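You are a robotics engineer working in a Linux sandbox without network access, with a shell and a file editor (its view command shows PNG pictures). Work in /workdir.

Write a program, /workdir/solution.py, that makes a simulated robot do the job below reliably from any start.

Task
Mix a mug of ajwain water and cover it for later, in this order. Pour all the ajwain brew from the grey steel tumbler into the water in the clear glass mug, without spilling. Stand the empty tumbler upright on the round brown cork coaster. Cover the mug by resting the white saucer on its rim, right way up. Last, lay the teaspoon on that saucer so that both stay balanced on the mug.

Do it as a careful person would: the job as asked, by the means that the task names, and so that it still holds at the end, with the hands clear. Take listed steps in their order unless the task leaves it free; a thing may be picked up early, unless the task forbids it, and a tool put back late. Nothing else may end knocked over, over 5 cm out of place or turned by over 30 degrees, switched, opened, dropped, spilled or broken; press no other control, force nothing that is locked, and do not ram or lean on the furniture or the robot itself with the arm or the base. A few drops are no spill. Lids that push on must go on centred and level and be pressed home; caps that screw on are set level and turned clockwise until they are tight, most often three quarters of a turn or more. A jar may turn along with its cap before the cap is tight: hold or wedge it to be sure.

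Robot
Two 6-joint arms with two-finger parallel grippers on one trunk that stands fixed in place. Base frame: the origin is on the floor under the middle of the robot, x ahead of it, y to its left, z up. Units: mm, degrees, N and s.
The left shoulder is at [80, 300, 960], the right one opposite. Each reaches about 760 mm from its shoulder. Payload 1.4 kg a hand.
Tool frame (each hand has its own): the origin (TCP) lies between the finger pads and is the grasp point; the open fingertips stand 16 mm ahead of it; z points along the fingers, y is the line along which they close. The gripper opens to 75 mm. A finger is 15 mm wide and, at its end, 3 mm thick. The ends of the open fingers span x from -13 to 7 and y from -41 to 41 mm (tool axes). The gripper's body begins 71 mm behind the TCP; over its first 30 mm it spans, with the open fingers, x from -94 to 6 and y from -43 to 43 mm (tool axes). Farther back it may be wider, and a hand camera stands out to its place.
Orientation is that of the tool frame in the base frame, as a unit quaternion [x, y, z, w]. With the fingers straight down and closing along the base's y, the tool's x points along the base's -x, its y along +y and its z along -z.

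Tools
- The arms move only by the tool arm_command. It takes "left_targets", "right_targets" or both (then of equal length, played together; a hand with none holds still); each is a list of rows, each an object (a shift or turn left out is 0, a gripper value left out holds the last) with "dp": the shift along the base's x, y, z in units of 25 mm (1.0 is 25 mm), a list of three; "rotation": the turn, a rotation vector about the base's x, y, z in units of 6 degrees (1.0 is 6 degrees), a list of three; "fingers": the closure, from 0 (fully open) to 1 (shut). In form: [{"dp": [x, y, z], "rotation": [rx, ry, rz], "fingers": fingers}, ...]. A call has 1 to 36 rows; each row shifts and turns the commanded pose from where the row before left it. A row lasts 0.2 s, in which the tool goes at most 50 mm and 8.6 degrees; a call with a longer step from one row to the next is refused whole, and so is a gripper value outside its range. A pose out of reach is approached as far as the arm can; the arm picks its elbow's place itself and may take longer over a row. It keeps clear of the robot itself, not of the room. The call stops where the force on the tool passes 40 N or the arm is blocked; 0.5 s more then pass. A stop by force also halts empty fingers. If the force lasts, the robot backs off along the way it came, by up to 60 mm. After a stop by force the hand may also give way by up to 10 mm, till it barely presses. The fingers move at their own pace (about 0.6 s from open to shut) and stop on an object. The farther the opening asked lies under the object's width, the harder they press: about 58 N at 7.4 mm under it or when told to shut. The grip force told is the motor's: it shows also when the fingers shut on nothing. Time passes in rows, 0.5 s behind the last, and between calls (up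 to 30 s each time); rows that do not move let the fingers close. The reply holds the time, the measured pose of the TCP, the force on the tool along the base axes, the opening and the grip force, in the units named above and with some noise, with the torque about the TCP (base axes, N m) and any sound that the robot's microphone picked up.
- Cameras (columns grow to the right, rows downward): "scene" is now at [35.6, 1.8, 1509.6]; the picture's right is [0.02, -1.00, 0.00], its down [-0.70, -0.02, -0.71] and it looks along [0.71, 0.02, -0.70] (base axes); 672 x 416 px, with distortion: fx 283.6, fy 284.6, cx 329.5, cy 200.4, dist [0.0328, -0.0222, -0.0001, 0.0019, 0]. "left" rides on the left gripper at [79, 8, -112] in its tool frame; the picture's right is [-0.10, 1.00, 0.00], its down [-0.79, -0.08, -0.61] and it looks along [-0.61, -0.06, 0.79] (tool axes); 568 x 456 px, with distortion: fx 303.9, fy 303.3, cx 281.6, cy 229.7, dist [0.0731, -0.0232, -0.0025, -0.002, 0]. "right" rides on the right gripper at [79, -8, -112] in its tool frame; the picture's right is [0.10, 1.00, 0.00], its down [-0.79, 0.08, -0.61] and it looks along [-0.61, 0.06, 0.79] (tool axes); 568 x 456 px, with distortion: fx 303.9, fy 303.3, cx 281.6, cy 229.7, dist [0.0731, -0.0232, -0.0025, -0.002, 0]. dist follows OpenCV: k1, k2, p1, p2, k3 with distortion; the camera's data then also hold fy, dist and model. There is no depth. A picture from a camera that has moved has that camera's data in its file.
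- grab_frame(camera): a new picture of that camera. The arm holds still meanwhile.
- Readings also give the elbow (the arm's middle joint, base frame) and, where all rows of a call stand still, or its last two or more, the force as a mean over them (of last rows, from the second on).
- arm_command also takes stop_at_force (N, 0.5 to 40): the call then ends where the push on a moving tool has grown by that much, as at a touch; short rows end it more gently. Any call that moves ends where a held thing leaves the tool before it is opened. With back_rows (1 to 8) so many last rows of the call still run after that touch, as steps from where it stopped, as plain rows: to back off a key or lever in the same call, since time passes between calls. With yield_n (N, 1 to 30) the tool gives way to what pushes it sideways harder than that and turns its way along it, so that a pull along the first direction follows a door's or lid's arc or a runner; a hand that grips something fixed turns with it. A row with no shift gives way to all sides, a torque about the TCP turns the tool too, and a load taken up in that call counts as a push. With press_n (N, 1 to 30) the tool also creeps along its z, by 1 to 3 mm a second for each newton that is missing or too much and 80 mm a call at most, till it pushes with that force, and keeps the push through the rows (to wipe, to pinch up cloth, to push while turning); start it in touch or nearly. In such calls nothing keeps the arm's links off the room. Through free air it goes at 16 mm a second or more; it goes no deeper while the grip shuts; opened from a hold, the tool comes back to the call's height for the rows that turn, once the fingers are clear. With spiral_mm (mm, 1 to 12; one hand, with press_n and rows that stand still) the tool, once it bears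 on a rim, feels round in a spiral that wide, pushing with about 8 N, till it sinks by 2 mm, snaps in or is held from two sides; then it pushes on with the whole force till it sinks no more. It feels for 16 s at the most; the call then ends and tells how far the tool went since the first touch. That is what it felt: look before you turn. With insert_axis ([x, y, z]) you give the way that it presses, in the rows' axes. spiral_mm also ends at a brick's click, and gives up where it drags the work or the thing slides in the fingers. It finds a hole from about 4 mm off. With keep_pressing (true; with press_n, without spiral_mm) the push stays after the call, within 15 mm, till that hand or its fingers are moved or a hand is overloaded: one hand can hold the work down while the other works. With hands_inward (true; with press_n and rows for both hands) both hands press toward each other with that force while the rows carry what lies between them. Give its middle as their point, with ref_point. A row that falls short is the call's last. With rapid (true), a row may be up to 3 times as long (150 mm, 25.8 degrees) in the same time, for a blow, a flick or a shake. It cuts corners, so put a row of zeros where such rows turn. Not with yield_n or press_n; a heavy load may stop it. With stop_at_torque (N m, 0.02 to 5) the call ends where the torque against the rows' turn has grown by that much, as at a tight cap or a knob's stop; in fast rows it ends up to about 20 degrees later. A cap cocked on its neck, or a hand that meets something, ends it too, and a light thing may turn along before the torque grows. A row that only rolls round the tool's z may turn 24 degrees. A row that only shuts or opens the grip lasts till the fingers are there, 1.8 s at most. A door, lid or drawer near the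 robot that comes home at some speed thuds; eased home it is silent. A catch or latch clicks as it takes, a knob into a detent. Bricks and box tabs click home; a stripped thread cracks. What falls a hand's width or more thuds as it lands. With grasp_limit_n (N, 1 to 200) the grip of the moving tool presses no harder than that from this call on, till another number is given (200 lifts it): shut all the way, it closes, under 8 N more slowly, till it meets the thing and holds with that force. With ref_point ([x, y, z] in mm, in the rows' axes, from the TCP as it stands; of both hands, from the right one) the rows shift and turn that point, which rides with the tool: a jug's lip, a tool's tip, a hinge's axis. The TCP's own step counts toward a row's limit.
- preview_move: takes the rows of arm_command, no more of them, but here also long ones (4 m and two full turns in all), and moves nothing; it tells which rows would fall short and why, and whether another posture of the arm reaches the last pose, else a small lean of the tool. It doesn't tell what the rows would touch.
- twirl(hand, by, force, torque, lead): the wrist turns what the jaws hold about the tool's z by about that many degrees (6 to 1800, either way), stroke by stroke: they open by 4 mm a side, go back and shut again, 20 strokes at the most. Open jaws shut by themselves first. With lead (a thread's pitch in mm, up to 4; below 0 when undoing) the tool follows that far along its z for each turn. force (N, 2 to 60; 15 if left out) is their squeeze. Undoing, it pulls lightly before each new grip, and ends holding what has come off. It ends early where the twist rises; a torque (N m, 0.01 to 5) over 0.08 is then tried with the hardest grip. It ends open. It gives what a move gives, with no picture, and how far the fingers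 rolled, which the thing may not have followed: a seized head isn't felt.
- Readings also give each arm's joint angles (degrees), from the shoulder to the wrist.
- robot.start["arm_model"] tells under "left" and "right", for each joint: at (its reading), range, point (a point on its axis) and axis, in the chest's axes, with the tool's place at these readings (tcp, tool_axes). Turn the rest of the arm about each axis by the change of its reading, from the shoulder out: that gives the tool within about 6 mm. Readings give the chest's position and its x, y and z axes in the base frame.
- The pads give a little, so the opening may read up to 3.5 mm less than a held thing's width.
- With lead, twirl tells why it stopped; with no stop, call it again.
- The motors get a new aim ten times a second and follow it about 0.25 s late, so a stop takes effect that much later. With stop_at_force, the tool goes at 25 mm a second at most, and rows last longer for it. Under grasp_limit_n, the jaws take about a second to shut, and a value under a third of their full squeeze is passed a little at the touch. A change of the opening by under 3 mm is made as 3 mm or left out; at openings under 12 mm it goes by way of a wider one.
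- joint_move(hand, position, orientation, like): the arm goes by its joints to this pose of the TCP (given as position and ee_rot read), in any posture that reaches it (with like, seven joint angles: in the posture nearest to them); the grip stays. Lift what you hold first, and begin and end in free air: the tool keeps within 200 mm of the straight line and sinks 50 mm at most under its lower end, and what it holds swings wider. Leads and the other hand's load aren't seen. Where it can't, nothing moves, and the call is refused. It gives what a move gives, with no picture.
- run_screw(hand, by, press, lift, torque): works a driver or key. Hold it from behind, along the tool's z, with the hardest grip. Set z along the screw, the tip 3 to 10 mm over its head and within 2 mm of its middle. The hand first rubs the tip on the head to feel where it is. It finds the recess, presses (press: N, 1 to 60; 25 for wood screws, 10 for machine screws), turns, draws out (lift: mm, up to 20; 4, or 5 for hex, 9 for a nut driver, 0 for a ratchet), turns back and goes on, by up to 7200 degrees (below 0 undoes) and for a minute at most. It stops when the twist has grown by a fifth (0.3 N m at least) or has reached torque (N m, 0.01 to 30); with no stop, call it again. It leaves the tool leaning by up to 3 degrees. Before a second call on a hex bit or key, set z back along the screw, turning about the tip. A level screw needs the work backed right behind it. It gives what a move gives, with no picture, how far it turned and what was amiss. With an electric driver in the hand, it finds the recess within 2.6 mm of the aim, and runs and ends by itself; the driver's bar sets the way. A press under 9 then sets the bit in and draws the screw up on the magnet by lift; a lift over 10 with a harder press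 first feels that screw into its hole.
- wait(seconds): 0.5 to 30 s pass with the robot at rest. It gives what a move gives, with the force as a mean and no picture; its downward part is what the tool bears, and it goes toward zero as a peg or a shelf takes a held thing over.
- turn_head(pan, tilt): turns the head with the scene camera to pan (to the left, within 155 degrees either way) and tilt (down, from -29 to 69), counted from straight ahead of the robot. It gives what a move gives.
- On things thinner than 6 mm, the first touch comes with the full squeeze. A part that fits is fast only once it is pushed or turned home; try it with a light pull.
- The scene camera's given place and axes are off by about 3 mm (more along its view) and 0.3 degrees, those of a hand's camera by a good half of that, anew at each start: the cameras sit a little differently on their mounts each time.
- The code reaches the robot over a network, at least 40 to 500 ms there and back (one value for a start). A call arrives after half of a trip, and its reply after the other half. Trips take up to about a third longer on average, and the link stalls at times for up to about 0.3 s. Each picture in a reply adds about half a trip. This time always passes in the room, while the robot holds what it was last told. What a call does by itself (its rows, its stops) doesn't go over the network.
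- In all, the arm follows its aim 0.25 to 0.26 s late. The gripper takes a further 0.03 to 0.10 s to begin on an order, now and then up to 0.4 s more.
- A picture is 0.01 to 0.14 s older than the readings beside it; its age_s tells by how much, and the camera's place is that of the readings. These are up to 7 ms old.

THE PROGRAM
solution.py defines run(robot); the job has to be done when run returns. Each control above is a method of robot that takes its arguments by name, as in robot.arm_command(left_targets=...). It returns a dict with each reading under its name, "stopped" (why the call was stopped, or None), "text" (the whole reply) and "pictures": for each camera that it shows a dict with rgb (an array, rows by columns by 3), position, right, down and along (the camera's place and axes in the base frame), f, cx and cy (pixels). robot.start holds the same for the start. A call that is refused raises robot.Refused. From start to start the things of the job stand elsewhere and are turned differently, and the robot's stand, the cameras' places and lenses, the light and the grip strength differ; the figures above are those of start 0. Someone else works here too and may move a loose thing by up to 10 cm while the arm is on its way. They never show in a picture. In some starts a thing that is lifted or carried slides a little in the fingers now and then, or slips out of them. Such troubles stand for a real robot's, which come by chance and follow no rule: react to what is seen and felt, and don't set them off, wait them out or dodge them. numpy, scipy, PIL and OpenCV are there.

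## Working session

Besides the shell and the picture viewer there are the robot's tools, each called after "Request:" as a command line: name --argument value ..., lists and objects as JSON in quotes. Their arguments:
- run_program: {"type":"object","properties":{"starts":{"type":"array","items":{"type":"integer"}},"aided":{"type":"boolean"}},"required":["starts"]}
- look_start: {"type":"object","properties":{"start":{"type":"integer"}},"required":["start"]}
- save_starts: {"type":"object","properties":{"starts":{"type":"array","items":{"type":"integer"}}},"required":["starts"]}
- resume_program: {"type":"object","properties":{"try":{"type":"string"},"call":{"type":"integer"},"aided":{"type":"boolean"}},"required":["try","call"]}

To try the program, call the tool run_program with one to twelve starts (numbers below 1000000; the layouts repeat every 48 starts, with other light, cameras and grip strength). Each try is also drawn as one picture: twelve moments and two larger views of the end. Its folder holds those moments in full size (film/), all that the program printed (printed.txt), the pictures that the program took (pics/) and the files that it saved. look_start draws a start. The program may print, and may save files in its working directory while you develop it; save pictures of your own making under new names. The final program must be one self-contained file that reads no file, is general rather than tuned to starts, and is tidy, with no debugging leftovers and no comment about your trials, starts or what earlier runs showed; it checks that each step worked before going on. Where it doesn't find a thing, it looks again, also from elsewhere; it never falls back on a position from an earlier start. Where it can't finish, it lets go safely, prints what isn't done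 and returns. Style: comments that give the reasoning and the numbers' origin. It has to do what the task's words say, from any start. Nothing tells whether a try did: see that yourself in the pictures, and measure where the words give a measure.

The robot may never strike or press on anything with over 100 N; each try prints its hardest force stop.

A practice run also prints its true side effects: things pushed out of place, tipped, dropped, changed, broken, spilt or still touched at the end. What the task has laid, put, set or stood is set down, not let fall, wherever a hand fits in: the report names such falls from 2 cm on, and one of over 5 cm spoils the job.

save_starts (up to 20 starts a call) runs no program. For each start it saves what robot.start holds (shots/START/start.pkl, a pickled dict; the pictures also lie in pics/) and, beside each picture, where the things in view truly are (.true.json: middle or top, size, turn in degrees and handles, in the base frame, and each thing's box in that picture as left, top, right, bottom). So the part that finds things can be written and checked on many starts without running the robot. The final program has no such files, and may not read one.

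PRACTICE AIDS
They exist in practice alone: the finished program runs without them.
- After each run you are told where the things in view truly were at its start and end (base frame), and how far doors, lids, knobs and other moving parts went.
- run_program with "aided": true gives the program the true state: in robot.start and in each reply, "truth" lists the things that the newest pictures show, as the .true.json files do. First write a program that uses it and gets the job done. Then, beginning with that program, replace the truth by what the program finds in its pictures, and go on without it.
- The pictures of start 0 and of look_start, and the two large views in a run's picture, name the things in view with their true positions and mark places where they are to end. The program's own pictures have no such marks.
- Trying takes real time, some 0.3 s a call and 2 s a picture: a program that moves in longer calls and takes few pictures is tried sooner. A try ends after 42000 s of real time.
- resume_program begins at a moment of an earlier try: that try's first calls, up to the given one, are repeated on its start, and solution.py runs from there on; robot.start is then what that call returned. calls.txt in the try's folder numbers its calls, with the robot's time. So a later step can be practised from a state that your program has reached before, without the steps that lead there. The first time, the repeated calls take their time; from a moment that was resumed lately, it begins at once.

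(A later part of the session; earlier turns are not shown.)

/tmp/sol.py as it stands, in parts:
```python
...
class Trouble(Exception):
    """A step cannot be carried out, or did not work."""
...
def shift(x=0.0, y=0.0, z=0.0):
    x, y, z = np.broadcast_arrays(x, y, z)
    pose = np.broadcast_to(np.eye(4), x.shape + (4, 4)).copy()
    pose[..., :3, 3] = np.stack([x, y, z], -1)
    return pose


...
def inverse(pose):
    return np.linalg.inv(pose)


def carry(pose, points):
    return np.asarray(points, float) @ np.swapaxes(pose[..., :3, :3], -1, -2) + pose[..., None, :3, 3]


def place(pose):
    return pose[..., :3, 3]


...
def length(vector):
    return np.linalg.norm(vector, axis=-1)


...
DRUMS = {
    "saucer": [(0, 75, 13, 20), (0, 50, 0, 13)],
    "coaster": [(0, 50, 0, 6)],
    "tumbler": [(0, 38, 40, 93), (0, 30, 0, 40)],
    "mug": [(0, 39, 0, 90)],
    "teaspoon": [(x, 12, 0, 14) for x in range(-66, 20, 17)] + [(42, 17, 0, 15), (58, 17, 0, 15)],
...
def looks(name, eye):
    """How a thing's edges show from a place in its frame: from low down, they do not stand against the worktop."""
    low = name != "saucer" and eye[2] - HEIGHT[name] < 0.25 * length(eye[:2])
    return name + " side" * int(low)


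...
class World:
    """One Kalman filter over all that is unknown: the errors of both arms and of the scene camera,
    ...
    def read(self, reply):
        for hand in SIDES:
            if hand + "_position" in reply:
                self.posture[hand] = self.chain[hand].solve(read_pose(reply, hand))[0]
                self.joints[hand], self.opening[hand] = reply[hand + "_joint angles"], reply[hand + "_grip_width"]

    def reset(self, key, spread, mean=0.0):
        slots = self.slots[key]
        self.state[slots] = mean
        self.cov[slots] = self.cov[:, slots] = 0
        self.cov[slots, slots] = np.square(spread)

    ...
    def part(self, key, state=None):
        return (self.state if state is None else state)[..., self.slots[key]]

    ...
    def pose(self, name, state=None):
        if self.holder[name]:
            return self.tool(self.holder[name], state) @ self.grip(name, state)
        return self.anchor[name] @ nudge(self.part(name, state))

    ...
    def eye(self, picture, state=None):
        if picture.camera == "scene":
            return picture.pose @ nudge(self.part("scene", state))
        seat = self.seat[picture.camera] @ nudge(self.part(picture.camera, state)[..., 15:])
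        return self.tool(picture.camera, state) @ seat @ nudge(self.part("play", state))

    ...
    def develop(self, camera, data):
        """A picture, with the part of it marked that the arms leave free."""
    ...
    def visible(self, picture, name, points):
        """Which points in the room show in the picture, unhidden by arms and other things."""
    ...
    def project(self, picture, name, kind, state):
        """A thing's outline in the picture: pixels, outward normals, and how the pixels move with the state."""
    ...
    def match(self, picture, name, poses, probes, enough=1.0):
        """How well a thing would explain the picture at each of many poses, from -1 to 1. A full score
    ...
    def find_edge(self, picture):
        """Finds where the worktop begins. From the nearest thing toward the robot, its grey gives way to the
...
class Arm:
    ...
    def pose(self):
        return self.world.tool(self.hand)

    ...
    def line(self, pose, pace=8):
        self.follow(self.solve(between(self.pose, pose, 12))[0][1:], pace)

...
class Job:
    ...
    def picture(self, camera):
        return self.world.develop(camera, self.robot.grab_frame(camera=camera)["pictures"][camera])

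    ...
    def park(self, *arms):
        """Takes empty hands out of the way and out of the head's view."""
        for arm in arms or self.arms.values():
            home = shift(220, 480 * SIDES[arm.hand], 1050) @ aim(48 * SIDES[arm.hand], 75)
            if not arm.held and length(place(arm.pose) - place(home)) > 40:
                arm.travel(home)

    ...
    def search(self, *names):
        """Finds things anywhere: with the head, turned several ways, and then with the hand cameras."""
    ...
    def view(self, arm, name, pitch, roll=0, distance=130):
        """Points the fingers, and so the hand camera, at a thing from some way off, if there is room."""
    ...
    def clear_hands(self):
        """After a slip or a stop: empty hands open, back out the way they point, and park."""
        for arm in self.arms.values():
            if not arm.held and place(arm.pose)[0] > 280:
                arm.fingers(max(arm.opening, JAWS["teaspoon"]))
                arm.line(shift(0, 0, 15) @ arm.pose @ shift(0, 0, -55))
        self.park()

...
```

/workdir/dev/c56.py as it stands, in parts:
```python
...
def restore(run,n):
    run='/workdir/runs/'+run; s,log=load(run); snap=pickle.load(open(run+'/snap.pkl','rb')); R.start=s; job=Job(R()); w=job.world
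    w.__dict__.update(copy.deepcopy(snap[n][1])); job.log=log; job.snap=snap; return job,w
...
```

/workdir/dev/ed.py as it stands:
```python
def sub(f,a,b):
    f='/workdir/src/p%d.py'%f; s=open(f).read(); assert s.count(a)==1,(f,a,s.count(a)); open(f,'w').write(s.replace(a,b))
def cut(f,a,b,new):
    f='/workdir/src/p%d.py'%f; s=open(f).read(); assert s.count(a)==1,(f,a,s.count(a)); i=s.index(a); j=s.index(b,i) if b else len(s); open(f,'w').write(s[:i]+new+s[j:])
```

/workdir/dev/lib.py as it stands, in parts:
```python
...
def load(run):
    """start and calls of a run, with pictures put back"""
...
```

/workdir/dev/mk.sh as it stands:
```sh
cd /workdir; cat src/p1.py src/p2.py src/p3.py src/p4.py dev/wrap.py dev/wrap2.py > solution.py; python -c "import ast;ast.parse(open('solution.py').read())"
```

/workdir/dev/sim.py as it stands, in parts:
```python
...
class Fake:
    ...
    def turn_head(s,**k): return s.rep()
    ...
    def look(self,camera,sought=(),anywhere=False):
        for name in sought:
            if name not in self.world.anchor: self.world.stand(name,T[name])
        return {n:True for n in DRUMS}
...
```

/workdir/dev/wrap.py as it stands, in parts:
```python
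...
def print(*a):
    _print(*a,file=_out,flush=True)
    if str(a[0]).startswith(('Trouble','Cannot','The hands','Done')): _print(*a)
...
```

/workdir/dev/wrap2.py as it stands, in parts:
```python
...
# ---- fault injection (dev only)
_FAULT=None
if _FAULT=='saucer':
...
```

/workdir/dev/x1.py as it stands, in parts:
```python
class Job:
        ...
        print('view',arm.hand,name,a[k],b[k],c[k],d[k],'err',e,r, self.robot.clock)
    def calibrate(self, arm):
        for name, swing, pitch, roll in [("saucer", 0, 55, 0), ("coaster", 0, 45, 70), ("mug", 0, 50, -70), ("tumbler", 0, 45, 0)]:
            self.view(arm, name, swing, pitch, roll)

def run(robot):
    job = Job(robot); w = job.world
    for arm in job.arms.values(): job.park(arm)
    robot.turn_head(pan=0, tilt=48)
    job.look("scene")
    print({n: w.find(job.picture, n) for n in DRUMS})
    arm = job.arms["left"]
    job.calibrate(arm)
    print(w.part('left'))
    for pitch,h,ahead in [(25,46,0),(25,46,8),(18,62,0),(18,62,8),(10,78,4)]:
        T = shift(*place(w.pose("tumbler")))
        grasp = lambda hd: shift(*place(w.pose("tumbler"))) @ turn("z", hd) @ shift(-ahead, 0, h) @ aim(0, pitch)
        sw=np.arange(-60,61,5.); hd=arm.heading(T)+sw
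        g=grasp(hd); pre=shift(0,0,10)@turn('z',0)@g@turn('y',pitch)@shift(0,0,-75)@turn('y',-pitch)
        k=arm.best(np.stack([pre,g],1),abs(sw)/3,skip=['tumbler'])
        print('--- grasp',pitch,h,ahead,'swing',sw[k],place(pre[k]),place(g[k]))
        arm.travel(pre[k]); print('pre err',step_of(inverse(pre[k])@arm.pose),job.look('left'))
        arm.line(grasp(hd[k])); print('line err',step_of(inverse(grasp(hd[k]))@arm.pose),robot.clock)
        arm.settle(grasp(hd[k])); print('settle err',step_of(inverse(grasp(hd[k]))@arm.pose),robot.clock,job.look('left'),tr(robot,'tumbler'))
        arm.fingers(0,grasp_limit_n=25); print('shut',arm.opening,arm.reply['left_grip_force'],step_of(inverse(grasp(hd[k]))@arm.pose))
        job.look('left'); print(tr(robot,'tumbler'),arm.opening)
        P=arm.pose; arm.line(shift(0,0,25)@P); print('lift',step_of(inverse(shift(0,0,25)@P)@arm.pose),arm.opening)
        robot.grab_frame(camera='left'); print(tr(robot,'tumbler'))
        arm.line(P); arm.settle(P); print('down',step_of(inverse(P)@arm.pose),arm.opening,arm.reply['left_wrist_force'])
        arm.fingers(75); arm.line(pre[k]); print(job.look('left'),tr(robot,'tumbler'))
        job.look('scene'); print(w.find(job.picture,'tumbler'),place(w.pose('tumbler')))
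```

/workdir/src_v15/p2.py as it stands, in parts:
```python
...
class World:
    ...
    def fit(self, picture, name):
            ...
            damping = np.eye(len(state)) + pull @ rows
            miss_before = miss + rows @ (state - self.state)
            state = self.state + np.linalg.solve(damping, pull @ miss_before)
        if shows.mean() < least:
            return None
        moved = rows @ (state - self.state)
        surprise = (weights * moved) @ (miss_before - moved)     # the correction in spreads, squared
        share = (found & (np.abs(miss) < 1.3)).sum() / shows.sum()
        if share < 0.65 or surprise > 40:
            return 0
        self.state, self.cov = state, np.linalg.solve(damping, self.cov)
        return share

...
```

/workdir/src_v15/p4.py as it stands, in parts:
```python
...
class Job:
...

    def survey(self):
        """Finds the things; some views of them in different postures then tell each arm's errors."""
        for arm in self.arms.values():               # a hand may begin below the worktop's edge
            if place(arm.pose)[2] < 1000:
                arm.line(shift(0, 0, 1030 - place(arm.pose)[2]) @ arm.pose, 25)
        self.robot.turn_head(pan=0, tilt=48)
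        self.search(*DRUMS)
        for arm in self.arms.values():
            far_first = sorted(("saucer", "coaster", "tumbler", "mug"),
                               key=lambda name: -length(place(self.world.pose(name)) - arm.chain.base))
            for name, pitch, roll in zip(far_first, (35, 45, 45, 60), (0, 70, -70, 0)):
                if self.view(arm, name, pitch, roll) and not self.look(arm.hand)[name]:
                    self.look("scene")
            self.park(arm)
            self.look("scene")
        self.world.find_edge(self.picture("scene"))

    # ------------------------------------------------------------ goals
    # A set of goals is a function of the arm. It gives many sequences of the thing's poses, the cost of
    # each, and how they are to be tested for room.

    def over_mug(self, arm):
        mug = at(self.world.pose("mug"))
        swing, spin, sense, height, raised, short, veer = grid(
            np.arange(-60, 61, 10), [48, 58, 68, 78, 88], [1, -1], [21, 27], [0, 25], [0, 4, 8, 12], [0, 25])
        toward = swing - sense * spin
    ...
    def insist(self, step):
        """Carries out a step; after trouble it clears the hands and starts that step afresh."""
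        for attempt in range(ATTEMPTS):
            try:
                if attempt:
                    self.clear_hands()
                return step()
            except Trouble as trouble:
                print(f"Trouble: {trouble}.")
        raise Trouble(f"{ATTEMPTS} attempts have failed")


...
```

View /workdir/dev/t.png

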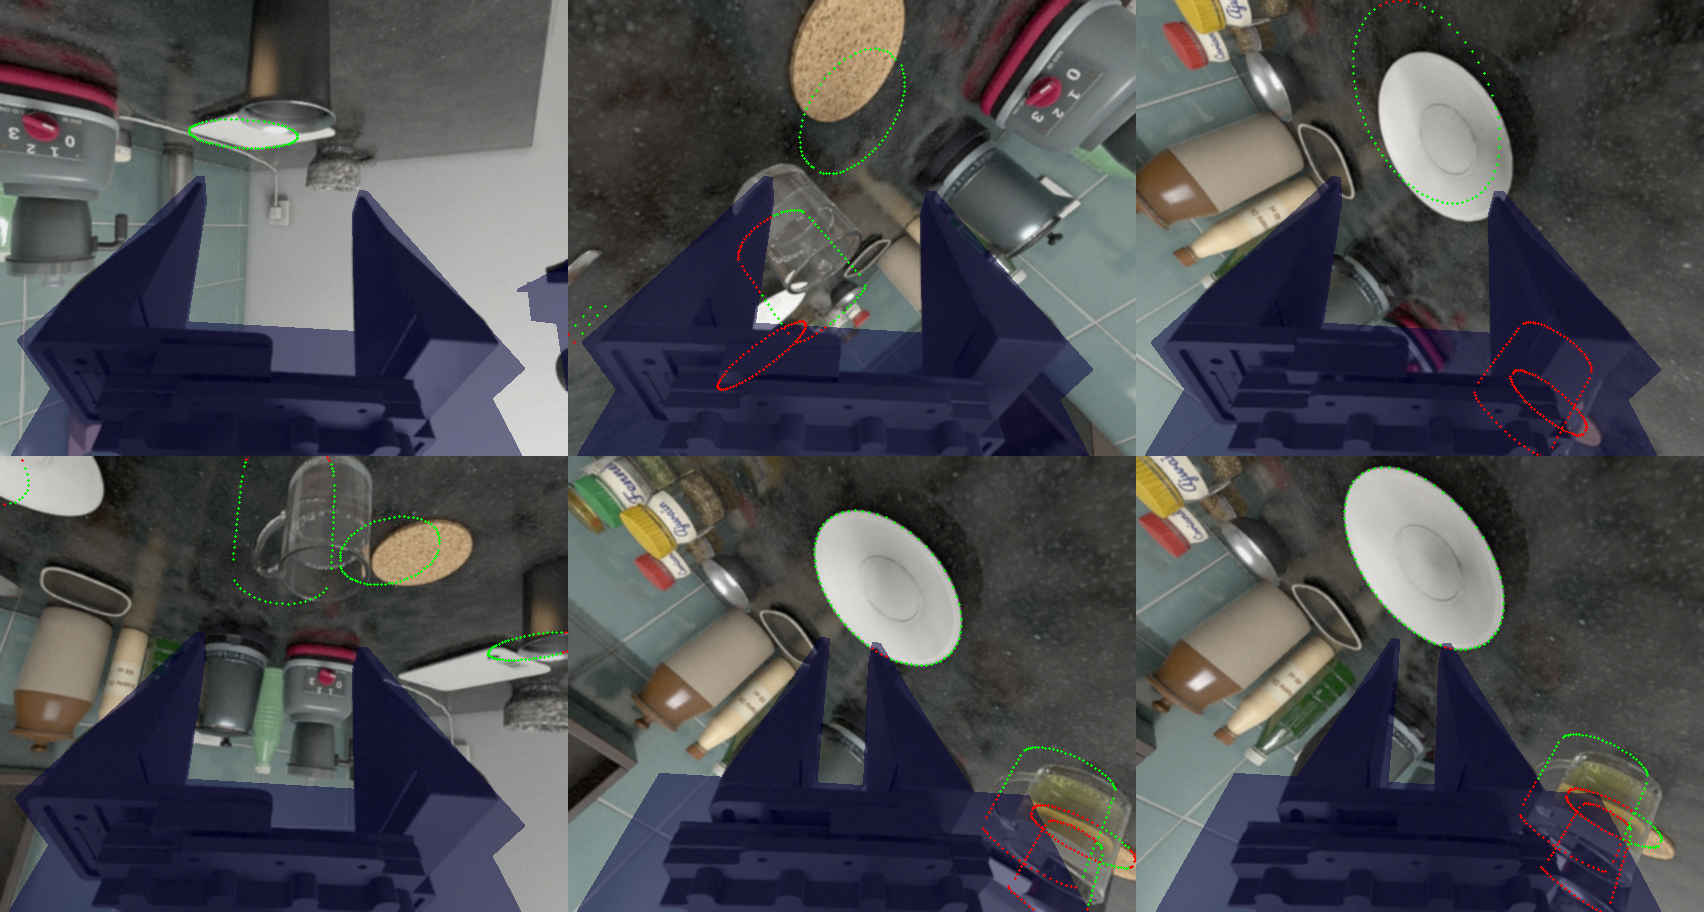

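```bash
cd /workdir/dev; cat > c80.py <<'EOF'
import re,glob,collections
C=collections.Counter()
for f in sorted(glob.glob('/workdir/runs/04[0-9]*/dev.txt')+glob.glob('/workdir/runs/03[89]*/dev.txt')):
    views={'left':[],'right':[]}
    for l in open(f):
        if l.startswith('fetch'): break
        m=re.match(r' +#\d+ (left|right) (.*)',l)
        if m and 'find' not in l: views[m[1]].append(re.findall(r'(sau|coa|tum|mug)([+-])([\d.]*)',m[2]))
    for h,v in views.items():
        if not v: continue
        good=sum(any(s=='+' for _,s,_ in x) for x in v); p=sum(s=='+' for x in v for _,s,_ in x); m=sum(s=='-' for x in v for _,s,_ in x)
        sc=sum(s=='-' for x in v for n,s,_ in x if n in('sau','coa'))
        C[(len(v),good,sc)]+=1
        first=next((x for x in v if any(s=='+' for _,s,_ in x)),[])
        if good<3 or m>=2 or sc or (first and [x for x in first if x[1]=='+'][0][2]): print(f.split('/')[3],h,good,p,m,' | '.join(' '.join(''.join(t) for t in x) for x in v))
print(C)
EOF
python c80.py; cat > c81.py <<'EOF'
from c56 import *
import lib
src=open('/tmp/sol.py').read()
for run in ('049_start279','049_start276','049_start284'):
    job,w=restore(run,min(pickle.load(open('/workdir/runs/'+run+'/snap.pkl','rb'))))
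    out=[]
    for n,(cam,sn) in job.snap.items():
        if n>70 or cam=='scene': continue
        w.__dict__.update(copy.deepcopy(sn)); pic=w.develop(cam,job.log[n-1][2]['pictures'][cam]); name='tumbler' if sn['holder'].get('tumbler') else None
        for name in ('saucer','coaster','tumbler','mug'):
            kind=looks(name,place(inverse(w.pose(name))@w.eye(pic))); pts,px,nm,sl=w.project(pic,name,kind,w.state); v=w.visible(pic,name,carry(w.pose(name),pts))
            if v.mean()<.4: continue
            rows=(sl*nm).sum(-1).T[v]; var=np.linalg.eigvalsh(rows@w.cov@rows.T)[-3:]; out.append('%d%s:%s %.0f'%(n,cam[0],name[:3],length(np.sqrt(2*var/len(rows))))); break
    print(run,' | '.join(out))
EOF
python c81.py
```

```text
038_start202 right 3 6 2 tum- | coa+ tum+ | coa+ tum- mug+ | sau+ mug+
039_start213 right 4 7 1 tum+ | coa+ mug+ | coa- tum+ mug+0.72 | sau+ mug+
039_start250 right 3 5 2 tum- | coa+ | coa+ tum- mug+0.73 | sau+ mug+
040_start226 left 4 7 2 coa+ | sau+ | coa+ tum+ mug- | sau+ coa+ tum+ mug-
040_start231 right 3 5 2 tum- | coa+ mug+ | sau+ | coa+ tum- mug+
040_start233 right 4 8 2 coa+ tum+ mug- | coa+ tum+ mug+ | sau+ | coa+ tum- mug+
041_start22 right 4 10 2 mug- | sau- coa+ tum+ mug+ | sau+ mug+ | coa+ tum+0.74 mug+ | coa+ mug+
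044_start264 left 4 6 0 coa+0.74 tum+ | sau+ | mug+ | coa+ tum+
045_start241 right 3 6 2 tum- | coa+ mug+ | sau+ | sau+ coa+ tum- mug+
045_start245 right 4 5 3 coa+ tum- | tum+ | sau+ coa+ | coa+ tum- mug-
046_start251 right 4 7 2 tum+ | sau+ coa+ mug+ | coa+ tum- mug- | sau+ mug+
046_start253 right 4 7 2 coa+ tum+ mug+0.67 | sau+ mug- | coa+ tum+ | sau+ mug-
046_start255 left 5 10 4 sau+ | sau+ coa+ tum+ | sau+ mug- | sau+ coa- tum+ mug- | sau+ coa+ tum+ mug-
046_start255 right 3 3 5 coa+ tum- | tum- | sau- coa+ | coa+ tum- mug-
046_start256 right 4 7 2 coa+0.72 tum- | coa+ tum+0.72 | sau+ | sau+ coa+ tum- mug+
046_start261 right 4 7 1 tum+0.74 | coa+ mug+ | coa- tum+0.69 mug+0.72 | sau+ mug+
048_start269 right 4 5 2 coa+ mug- | tum+ | sau+ coa+ | coa+ mug-
049_start274 right 4 7 2 coa+ mug- | coa+ tum+ mug+ | tum+ mug- | sau+ coa+
049_start279 right 1 1 6 tum+0.65 | coa- mug- | sau- | coa- tum- mug-
049_start285 right 4 4 2 coa+ mug- | sau+ | tum+ | tum+ mug-
Counter({(4, 4, 0): 198, (4, 3, 0): 12, (5, 5, 0): 4, (4, 4, 1): 2, (5, 4, 1): 1, (5, 5, 1): 1, (4, 3, 1): 1, (4, 1, 3): 1})
049_start279 8l:sau 56 | 10l:sau 5 | 13l:coa 7 | 15l:coa 4 | 20r:tum 56 | 22r:coa 9 | 26r:sau 13 | 29r:coa 7 | 38l:coa 2 | 41l:coa 2 | 47l:coa 2 | 49l:sau 2 | 51l:sau 1 | 53l:sau 1 | 55l:sau 2 | 56l:sau 1 | 58l:sau 1 | 60l:sau 1 | 62l:sau 1 | 68l:sau 1 | 69l:sau 1
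049_start276 8l:sau 53 | 10l:sau 4 | 13l:coa 6 | 15l:sau 3 | 20r:coa 46 | 22r:tum 6 | 24r:sau 8 | 26r:coa 3 | 34l:sau 2 | 37l:coa 2 | 42l:coa 2 | 44l:sau 2 | 46l:sau 1 | 48l:sau 1 | 50l:sau 2 | 51l:sau 2 | 53l:sau 2 | 55l:tum 2 | 57l:tum 3 | 63l:sau 1 | 64l:sau 1 | 66l:coa 3 | 68l:coa 2
049_start284 11l:sau 60 | 13l:sau 4 | 16l:coa 7 | 18l:coa 3 | 23r:coa 55 | 25r:coa 4 | 27r:coa 3 | 29r:sau 6 | 38r:tum 2 | 41r:coa 2 | 45r:tum 9 | 47r:coa 2 | 49r:coa 2 | 51l:sau 2 | 54r:coa 2 | 56r:tum 2 | 57r:tum 2 | 59r:tum 2 | 61r:coa 2 | 63r:coa 2 | 69r:coa 2 | 70r:coa 1
```

```bash
cd /workdir/dev; python - <<'EOF'
from ed import *
cut(4,"    def survey(self):","    # ------------------------------------------------------------ goals",'''    def calibrate(self, arm):
        """Views of the things in different postures tell an arm's errors. If the first outline locks onto
        something else, the later ones do not fit: the views are then taken again, beginning with the next."""
        world = self.world
        far_first = sorted((name for name in DRUMS if name != "teaspoon" and not world.holder[name]),
                           key=lambda name: -length(place(world.pose(name)) - arm.chain.base))
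        views = list(zip(far_first, (35, 45, 45, 60), (0, 70, -70, 0)))
        for first in range(len(views)):
            world.reset(arm.hand, World.ARM_SPREAD, World.ARM_MEAN if first else world.part(arm.hand))
            misfits = 0
            for name, pitch, roll in views[first:] + views[:first]:
                if self.view(arm, name, pitch, roll):
                    seen = self.look(arm.hand)
                    misfits += {seen[other] for other in far_first} - {None} == {0}
                    if not seen[name]:
                        self.look("scene")
            self.park(arm)
            self.look("scene")
            if misfits < 2:
                return
        raise Trouble(f"the {arm.hand} hand's pictures do not agree with the head's")

    def survey(self):
        """Finds the things, each arm's errors and the worktop's edge."""
        for arm in self.arms.values():               # a hand may begin below the worktop's edge
            if place(arm.pose)[2] < 1000:
                arm.line(shift(0, 0, 1030 - place(arm.pose)[2]) @ arm.pose, 25)
        self.robot.turn_head(pan=0, tilt=48)
        self.search(*DRUMS)
        for arm in self.arms.values():
            self.calibrate(arm)
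        self.world.find_edge(self.picture("scene"))

''')
sub(4,'''                if attempt:
                    self.clear_hands()
                return step()
''','''                if attempt:
                    self.clear_hands()
                for arm in self.arms.values():       # trouble that keeps coming may stem from misjudged errors
                    if attempt % 3 == 2 and step != self.survey and not arm.held:
                        self.calibrate(arm)
                return step()
''')
sub(2,'''        if share < 0.65 or surprise > 40:
''','''        if share < (0.8 if length(swings) > 25 else 0.65) or surprise > 40:      # a wide search also finds look-alikes
''')
EOF
cat >> wrap2.py <<'EOF'
_cal=Job.calibrate
def _cal2(self,arm):
    print('CALIBRATE',arm.hand); _cal(self,arm)
Job.calibrate=_cal2
if _FAULT=='calib':
    _sv=Job.survey; _dv=World.develop; _once=[]
    def _sv2(self):
        _sv(self); w=self.world; w.state[w.slots['right'][[0,4]]]+=[2.0,1.5]; print('POISONED')
    Job.survey=_sv2
    _lk=Job.look
    def _lk2(self,camera,*a,**k):
        out=_lk(self,camera,*a,**k)
        if camera=='left' and not _once: _once.append(1); w=self.world; w.state[w.slots['left'][[0,3]]]+=[3.0,4]; print('FALSE FIRST FIT')
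        return out
    Job.look=_lk2
EOF
sed -i "s/^_FAULT=None/_FAULT='calib'/" wrap2.py; cd ..; sh dev/mk.sh; sed -i "s/^_FAULT='calib'/_FAULT=None/" dev/wrap2.py; cd dev; grep -n "def look" -A8 sim.py | head -20; OMP_NUM_THREADS=1 timeout 300 python sim3.py 5 "[1,2]" | cut -c1-220
```

```text
35:    def look(self,camera,sought=(),anywhere=False):
36-        for name in sought:
37-            if name not in self.world.anchor: self.world.stand(name,T[name])
38-        return {n:True for n in DRUMS}
39-    door=[t['centre'][0] for t in json.load(open(f'/workdir/shots/{seed}/pics/000_scene.true.json'))['things'] if 'counter cupboard' in t['name']]
40-    World.find_edge=lambda w,p: setattr(w,'edge',door[0]-41 if door else 383 if seed==7 else 333)
41-    Job.look=look; Job.check_grip=lambda *a:None; Job.picture=lambda *a:None; World.water_colour=lambda *a:np.full(2,np.nan); World.dark_share=lambda *a:1
42-    def pick(self,arm,name,grip):
43-        f.job=self; f.want=name; g=np.argmin([abs(g-grip).sum() for g,_ in grips(name)]); out.append('%s:%s%d'%(name[:3],arm.hand[0].upper(),g)); return _pick(self,arm,name,grip)
OK  1 5 68s tum:R0 SLIDE-tum(6 3 28) tum:L0 SLIDE-tum(10 5 -15) sau:R0 tea:L21 Done. off 0
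OK  2 5 50s tum:L0 SLIDE-tum(15 5 15) SLIDE-tum(8 -4 17) sau:R0 MOVE-tea[ 411. -199.] tea:L6 Done. off 0
```

Request:
run_program --starts '[279]'

```text
start 279: the program ran to its end; ended at 749 s after 269 calls; force stops 0; side effects: none; picture: runs/050_start279/film.png
truly, at the start (base frame, mm): steel tumbler middle [484.0, 248.0, 957.0], turned 49.0 degrees; glass mug middle [557.0, -36.0, 955.0], turned -44.0 degrees; coaster middle [552.0, 106.0, 913.0], turned 76.0 degrees; saucer middle [655.0, -277.0, 920.0], turned 159.0 degrees; rim of the glass mug top [546.0, -26.0, 1000.0], turned 124.0 degrees; teaspoon middle [392.0, -136.0, 918.0], turned -117.0 degrees; kitchen scale tare button middle [628.0, 409.0, 929.0], slid to -0.0 (shut 0.0, open 2.0)
truly, at the end (base frame, mm): steel tumbler middle [556.0, 105.0, 963.0], turned 34.0 degrees; glass mug middle [557.0, -37.0, 955.0], turned -44.0 degrees; coaster middle [552.0, 106.0, 913.0], turned 76.0 degrees; saucer middle [545.0, -28.0, 1008.0], turned 136.0 degrees; rim of the glass mug top [546.0, -26.0, 1000.0], turned 124.0 degrees; teaspoon middle [550.0, -29.0, 1022.0], turned -148.0 degrees; kitchen scale tare button middle [628.0, 409.0, 929.0], slid to -0.0 (shut 0.0, open 2.0)
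truly, parts that move: kitchen scale tare button slides from 0 (shut) to 2 (open) mm: -0 at the start, -0 to -0 on the way, -0 at the end; grinder dial turns from 0 (shut) to 144 (open) degrees: 0 at the start, 0 to 0 on the way, 0 at the end; kettle switch turns from 0 (shut) to 14 (open) degrees: 0 at the start, 0 to 0 on the way, 0 at the end; top drawer slides from 0 (shut) to 475 (open) mm: 0 at the start, 0 to 0 on the way, 0 at the end; kettle lid turns from 0 (shut) to 82 (open) degrees: -0 at the start, -0 to -0 on the way, -0 at the end; left counter cupboard door turns from 0 (shut) to 108 (open) degrees: 0 at the start, 0 to 0 on the way, 0 at the end
Trouble: the saucer does not sit well on the mug.
Trouble: could not get hold of the saucer.
Done.
```

```bash
cd /workdir; grep -v "^ *[0-9]* #[0-9]* \(line\|settle\|jaws\)" runs/050_start279/dev.txt | cut -c1-110 | awk '/^fetch tumbler/{skip=1} /^fetch saucer/{skip=0} !skip' | grep -v "^fetch" | head -110
```

```text
     #5 scene  find-sau!  find-coa!  find-tum!  find-mug!  find-tea!
CALIBRATE left
     #8 left  sau+
FALSE FIRST FIT
     #10 left  sau- mug-
     #11 scene sau+ tea+
     #14 left  coa- tum-
     #15 scene sau+ coa+ mug+ tea+
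     #17 left  coa- tum- mug-
     #18 scene sau+ coa+ tum+ mug+ tea+
     #20 scene sau+ coa+ tum+ mug+ tea+
     #23 left  sau+ mug+0.73
     #26 left  coa+ tum-
     #28 left  coa+ tum+ mug+
     #30 left  sau+
     #33 scene sau+ coa+ tum+ mug+ tea+
CALIBRATE right
     #36 right tum-
     #37 scene sau+
     #39 right coa+ mug+
     #42 right sau+
     #44 right coa+ tum- mug+
     #46 scene sau+ coa+ tum+ mug+ tea+
POISONED
     #48 scene sau+ coa+ tum+ mug+ tea+
PICK saucer right 0
     #100 scene coa+ tum+ mug+0.72 tea+  find-sau?
     #101 right sau- find-sau=[-4.7 28.7] mug-
PICK saucer right 0
     #104 scene coa+ tum+ mug+0.71 tea+  find-sau?
     #105 right sau+ mug-
     #108 scene sau- find-sau=[  3.1 -29.6] coa+ tum+ mug+0.73 tea+
     #109 right sau- find-sau=[-5.3 29.4]
     #113 grip  sau w1.4 [-0. -0. -0.  6.  1.  1.]  lean 6
     #115 grip  sau w1.4 [-0.  0. -0.  0.  0.  0.]  lean 1
     #116 scene sau- coa+ tum+ mug+0.65
     #117 right sau+ mug- find-mug? d[-0.3 -0.4 -0.5  6.7  0.9  1.3]
SET saucer [548.2 -28.  999.2] lean 0 pitch 21
     #126 scene sau+ coa+ tum+ mug+0.70 tea+
Trouble: the saucer does not sit well on the mug.
     #127 scene sau+ coa+ tum+ mug+0.70 tea+
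PICK saucer right 0
     #130 scene sau+ coa+ tum+ mug+0.70 tea+
     #131 right sau- find-sau=[-13.8  22.9] coa- mug-
PICK saucer left 1
     #136 scene sau- find-sau? coa+ mug+ tea+
     #137 left  sau- find-sau=[ 12.7 -23.5] mug+ tea+
PICK saucer right 0
     #142 scene sau+ coa+ tum+ mug+0.68 tea+
     #143 right sau- find-sau=[-12.3  23.1] coa- mug-
PICK saucer left 1
     #148 scene sau- find-sau? coa+ mug+ tea+
     #149 left  sau- find-sau=[ 13.2 -23.5] tea+
PICK saucer right 0
     #154 scene sau+ coa+ tum+ mug+0.72 tea+
     #155 right sau- find-sau=[-13.6  22.6] coa- tum- mug-
PICK saucer left 1
     #160 scene sau- find-sau? coa+ mug+ tea+
     #161 left  sau- find-sau=[ 12.8 -22.6] mug+ tea+
PICK saucer right 0
     #166 scene sau+ coa+ tum+ mug+0.74 tea+
     #167 right sau- find-sau=[-12.9  22.3] coa- tum- mug-
PICK saucer left 1
     #172 scene sau- find-sau? coa+ mug+ tea+
     #173 left  sau- find-sau=[ 13.4 -23.6] tea+
Trouble: could not get hold of the saucer.
CALIBRATE left
     #179 left  sau+
     #181 left  sau+ mug+ tea+
     #183 left  coa+ tum+
     #185 left  sau+ coa+ tum+ mug+
     #187 scene sau+ coa+ tum+ mug+0.70 tea+
CALIBRATE right
     #190 right sau+ tum+
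     #192 right coa+ tum+ mug+
     #194 right sau+ tum+ mug+
     #196 right sau+ coa+ tum+
     #197 scene sau+ coa+ tum+ mug+ tea+
     #199 scene sau+ coa+ tum+ mug+ tea+
     #200 scene sau+ coa+ tum+ mug+0.74 tea+
PICK saucer right 0
     #203 scene sau+ coa+ tum+ mug+0.70 tea+
     #204 right sau+ coa+ tum+ mug+
     #206 scene sau+ coa+ tum+ mug+0.74 tea+
     #207 right sau+ mug+
     #215 grip  sau w1.2 [ 1.  1.  1.  5.  0. -1.]  lean 5
     #217 grip  sau w1.2 [-0.  0.  1.  0. -0.  0.]  lean 1
     #218 scene sau+ coa+ tum+ mug+0.73
     #219 right sau+ mug+0.71 d[ 0.3  1.   4.1  5.6 -0.2 -0.5]
SET saucer [546.9 -25.7 999.5] lean 0 pitch 22
     #228 scene sau+ coa+ tum+ mug+ tea+
     #229 scene sau+ coa+ tum+ mug+ tea+
PICK teaspoon right 15
     #232 scene sau+ coa+ tum+ mug+  find-tea?
     #233 right coa+ mug+ tea+
     #235 scene sau+ coa+ tum+ mug+  find-tea=[ 7.  66.8]
     #236 right mug+ tea- find-tea?
PICK teaspoon right 15
     #239 scene sau+ coa+ tum+  find-tea?
     #240 right sau+ coa+ tum+ mug+ tea+
     #242 scene sau+ coa+ tum+  find-tea?
     #243 right mug+ tea+
     #253 scene sau+ coa+ tum+ mug+
     #254 right sau+ tum+
SET teaspoon [ 546.9  -25.5 1019.5] lean 4 pitch 35
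     #264 scene sau+ coa+ tum+ mug+
dark 0.264
     #266 scene sau+ coa+ tum+ mug+
     #267 scene sau+ coa+ tum+ mug+
     #268 scene sau+ coa+ tum+ mug+
```

```bash
cd /workdir; grep -n "^_FAULT" dev/wrap2.py; sh dev/mk.sh; grep -n "^_FAULT" solution.py; cp -r src src_v16
```

```text
76:_FAULT=None
1844:_FAULT=None
```

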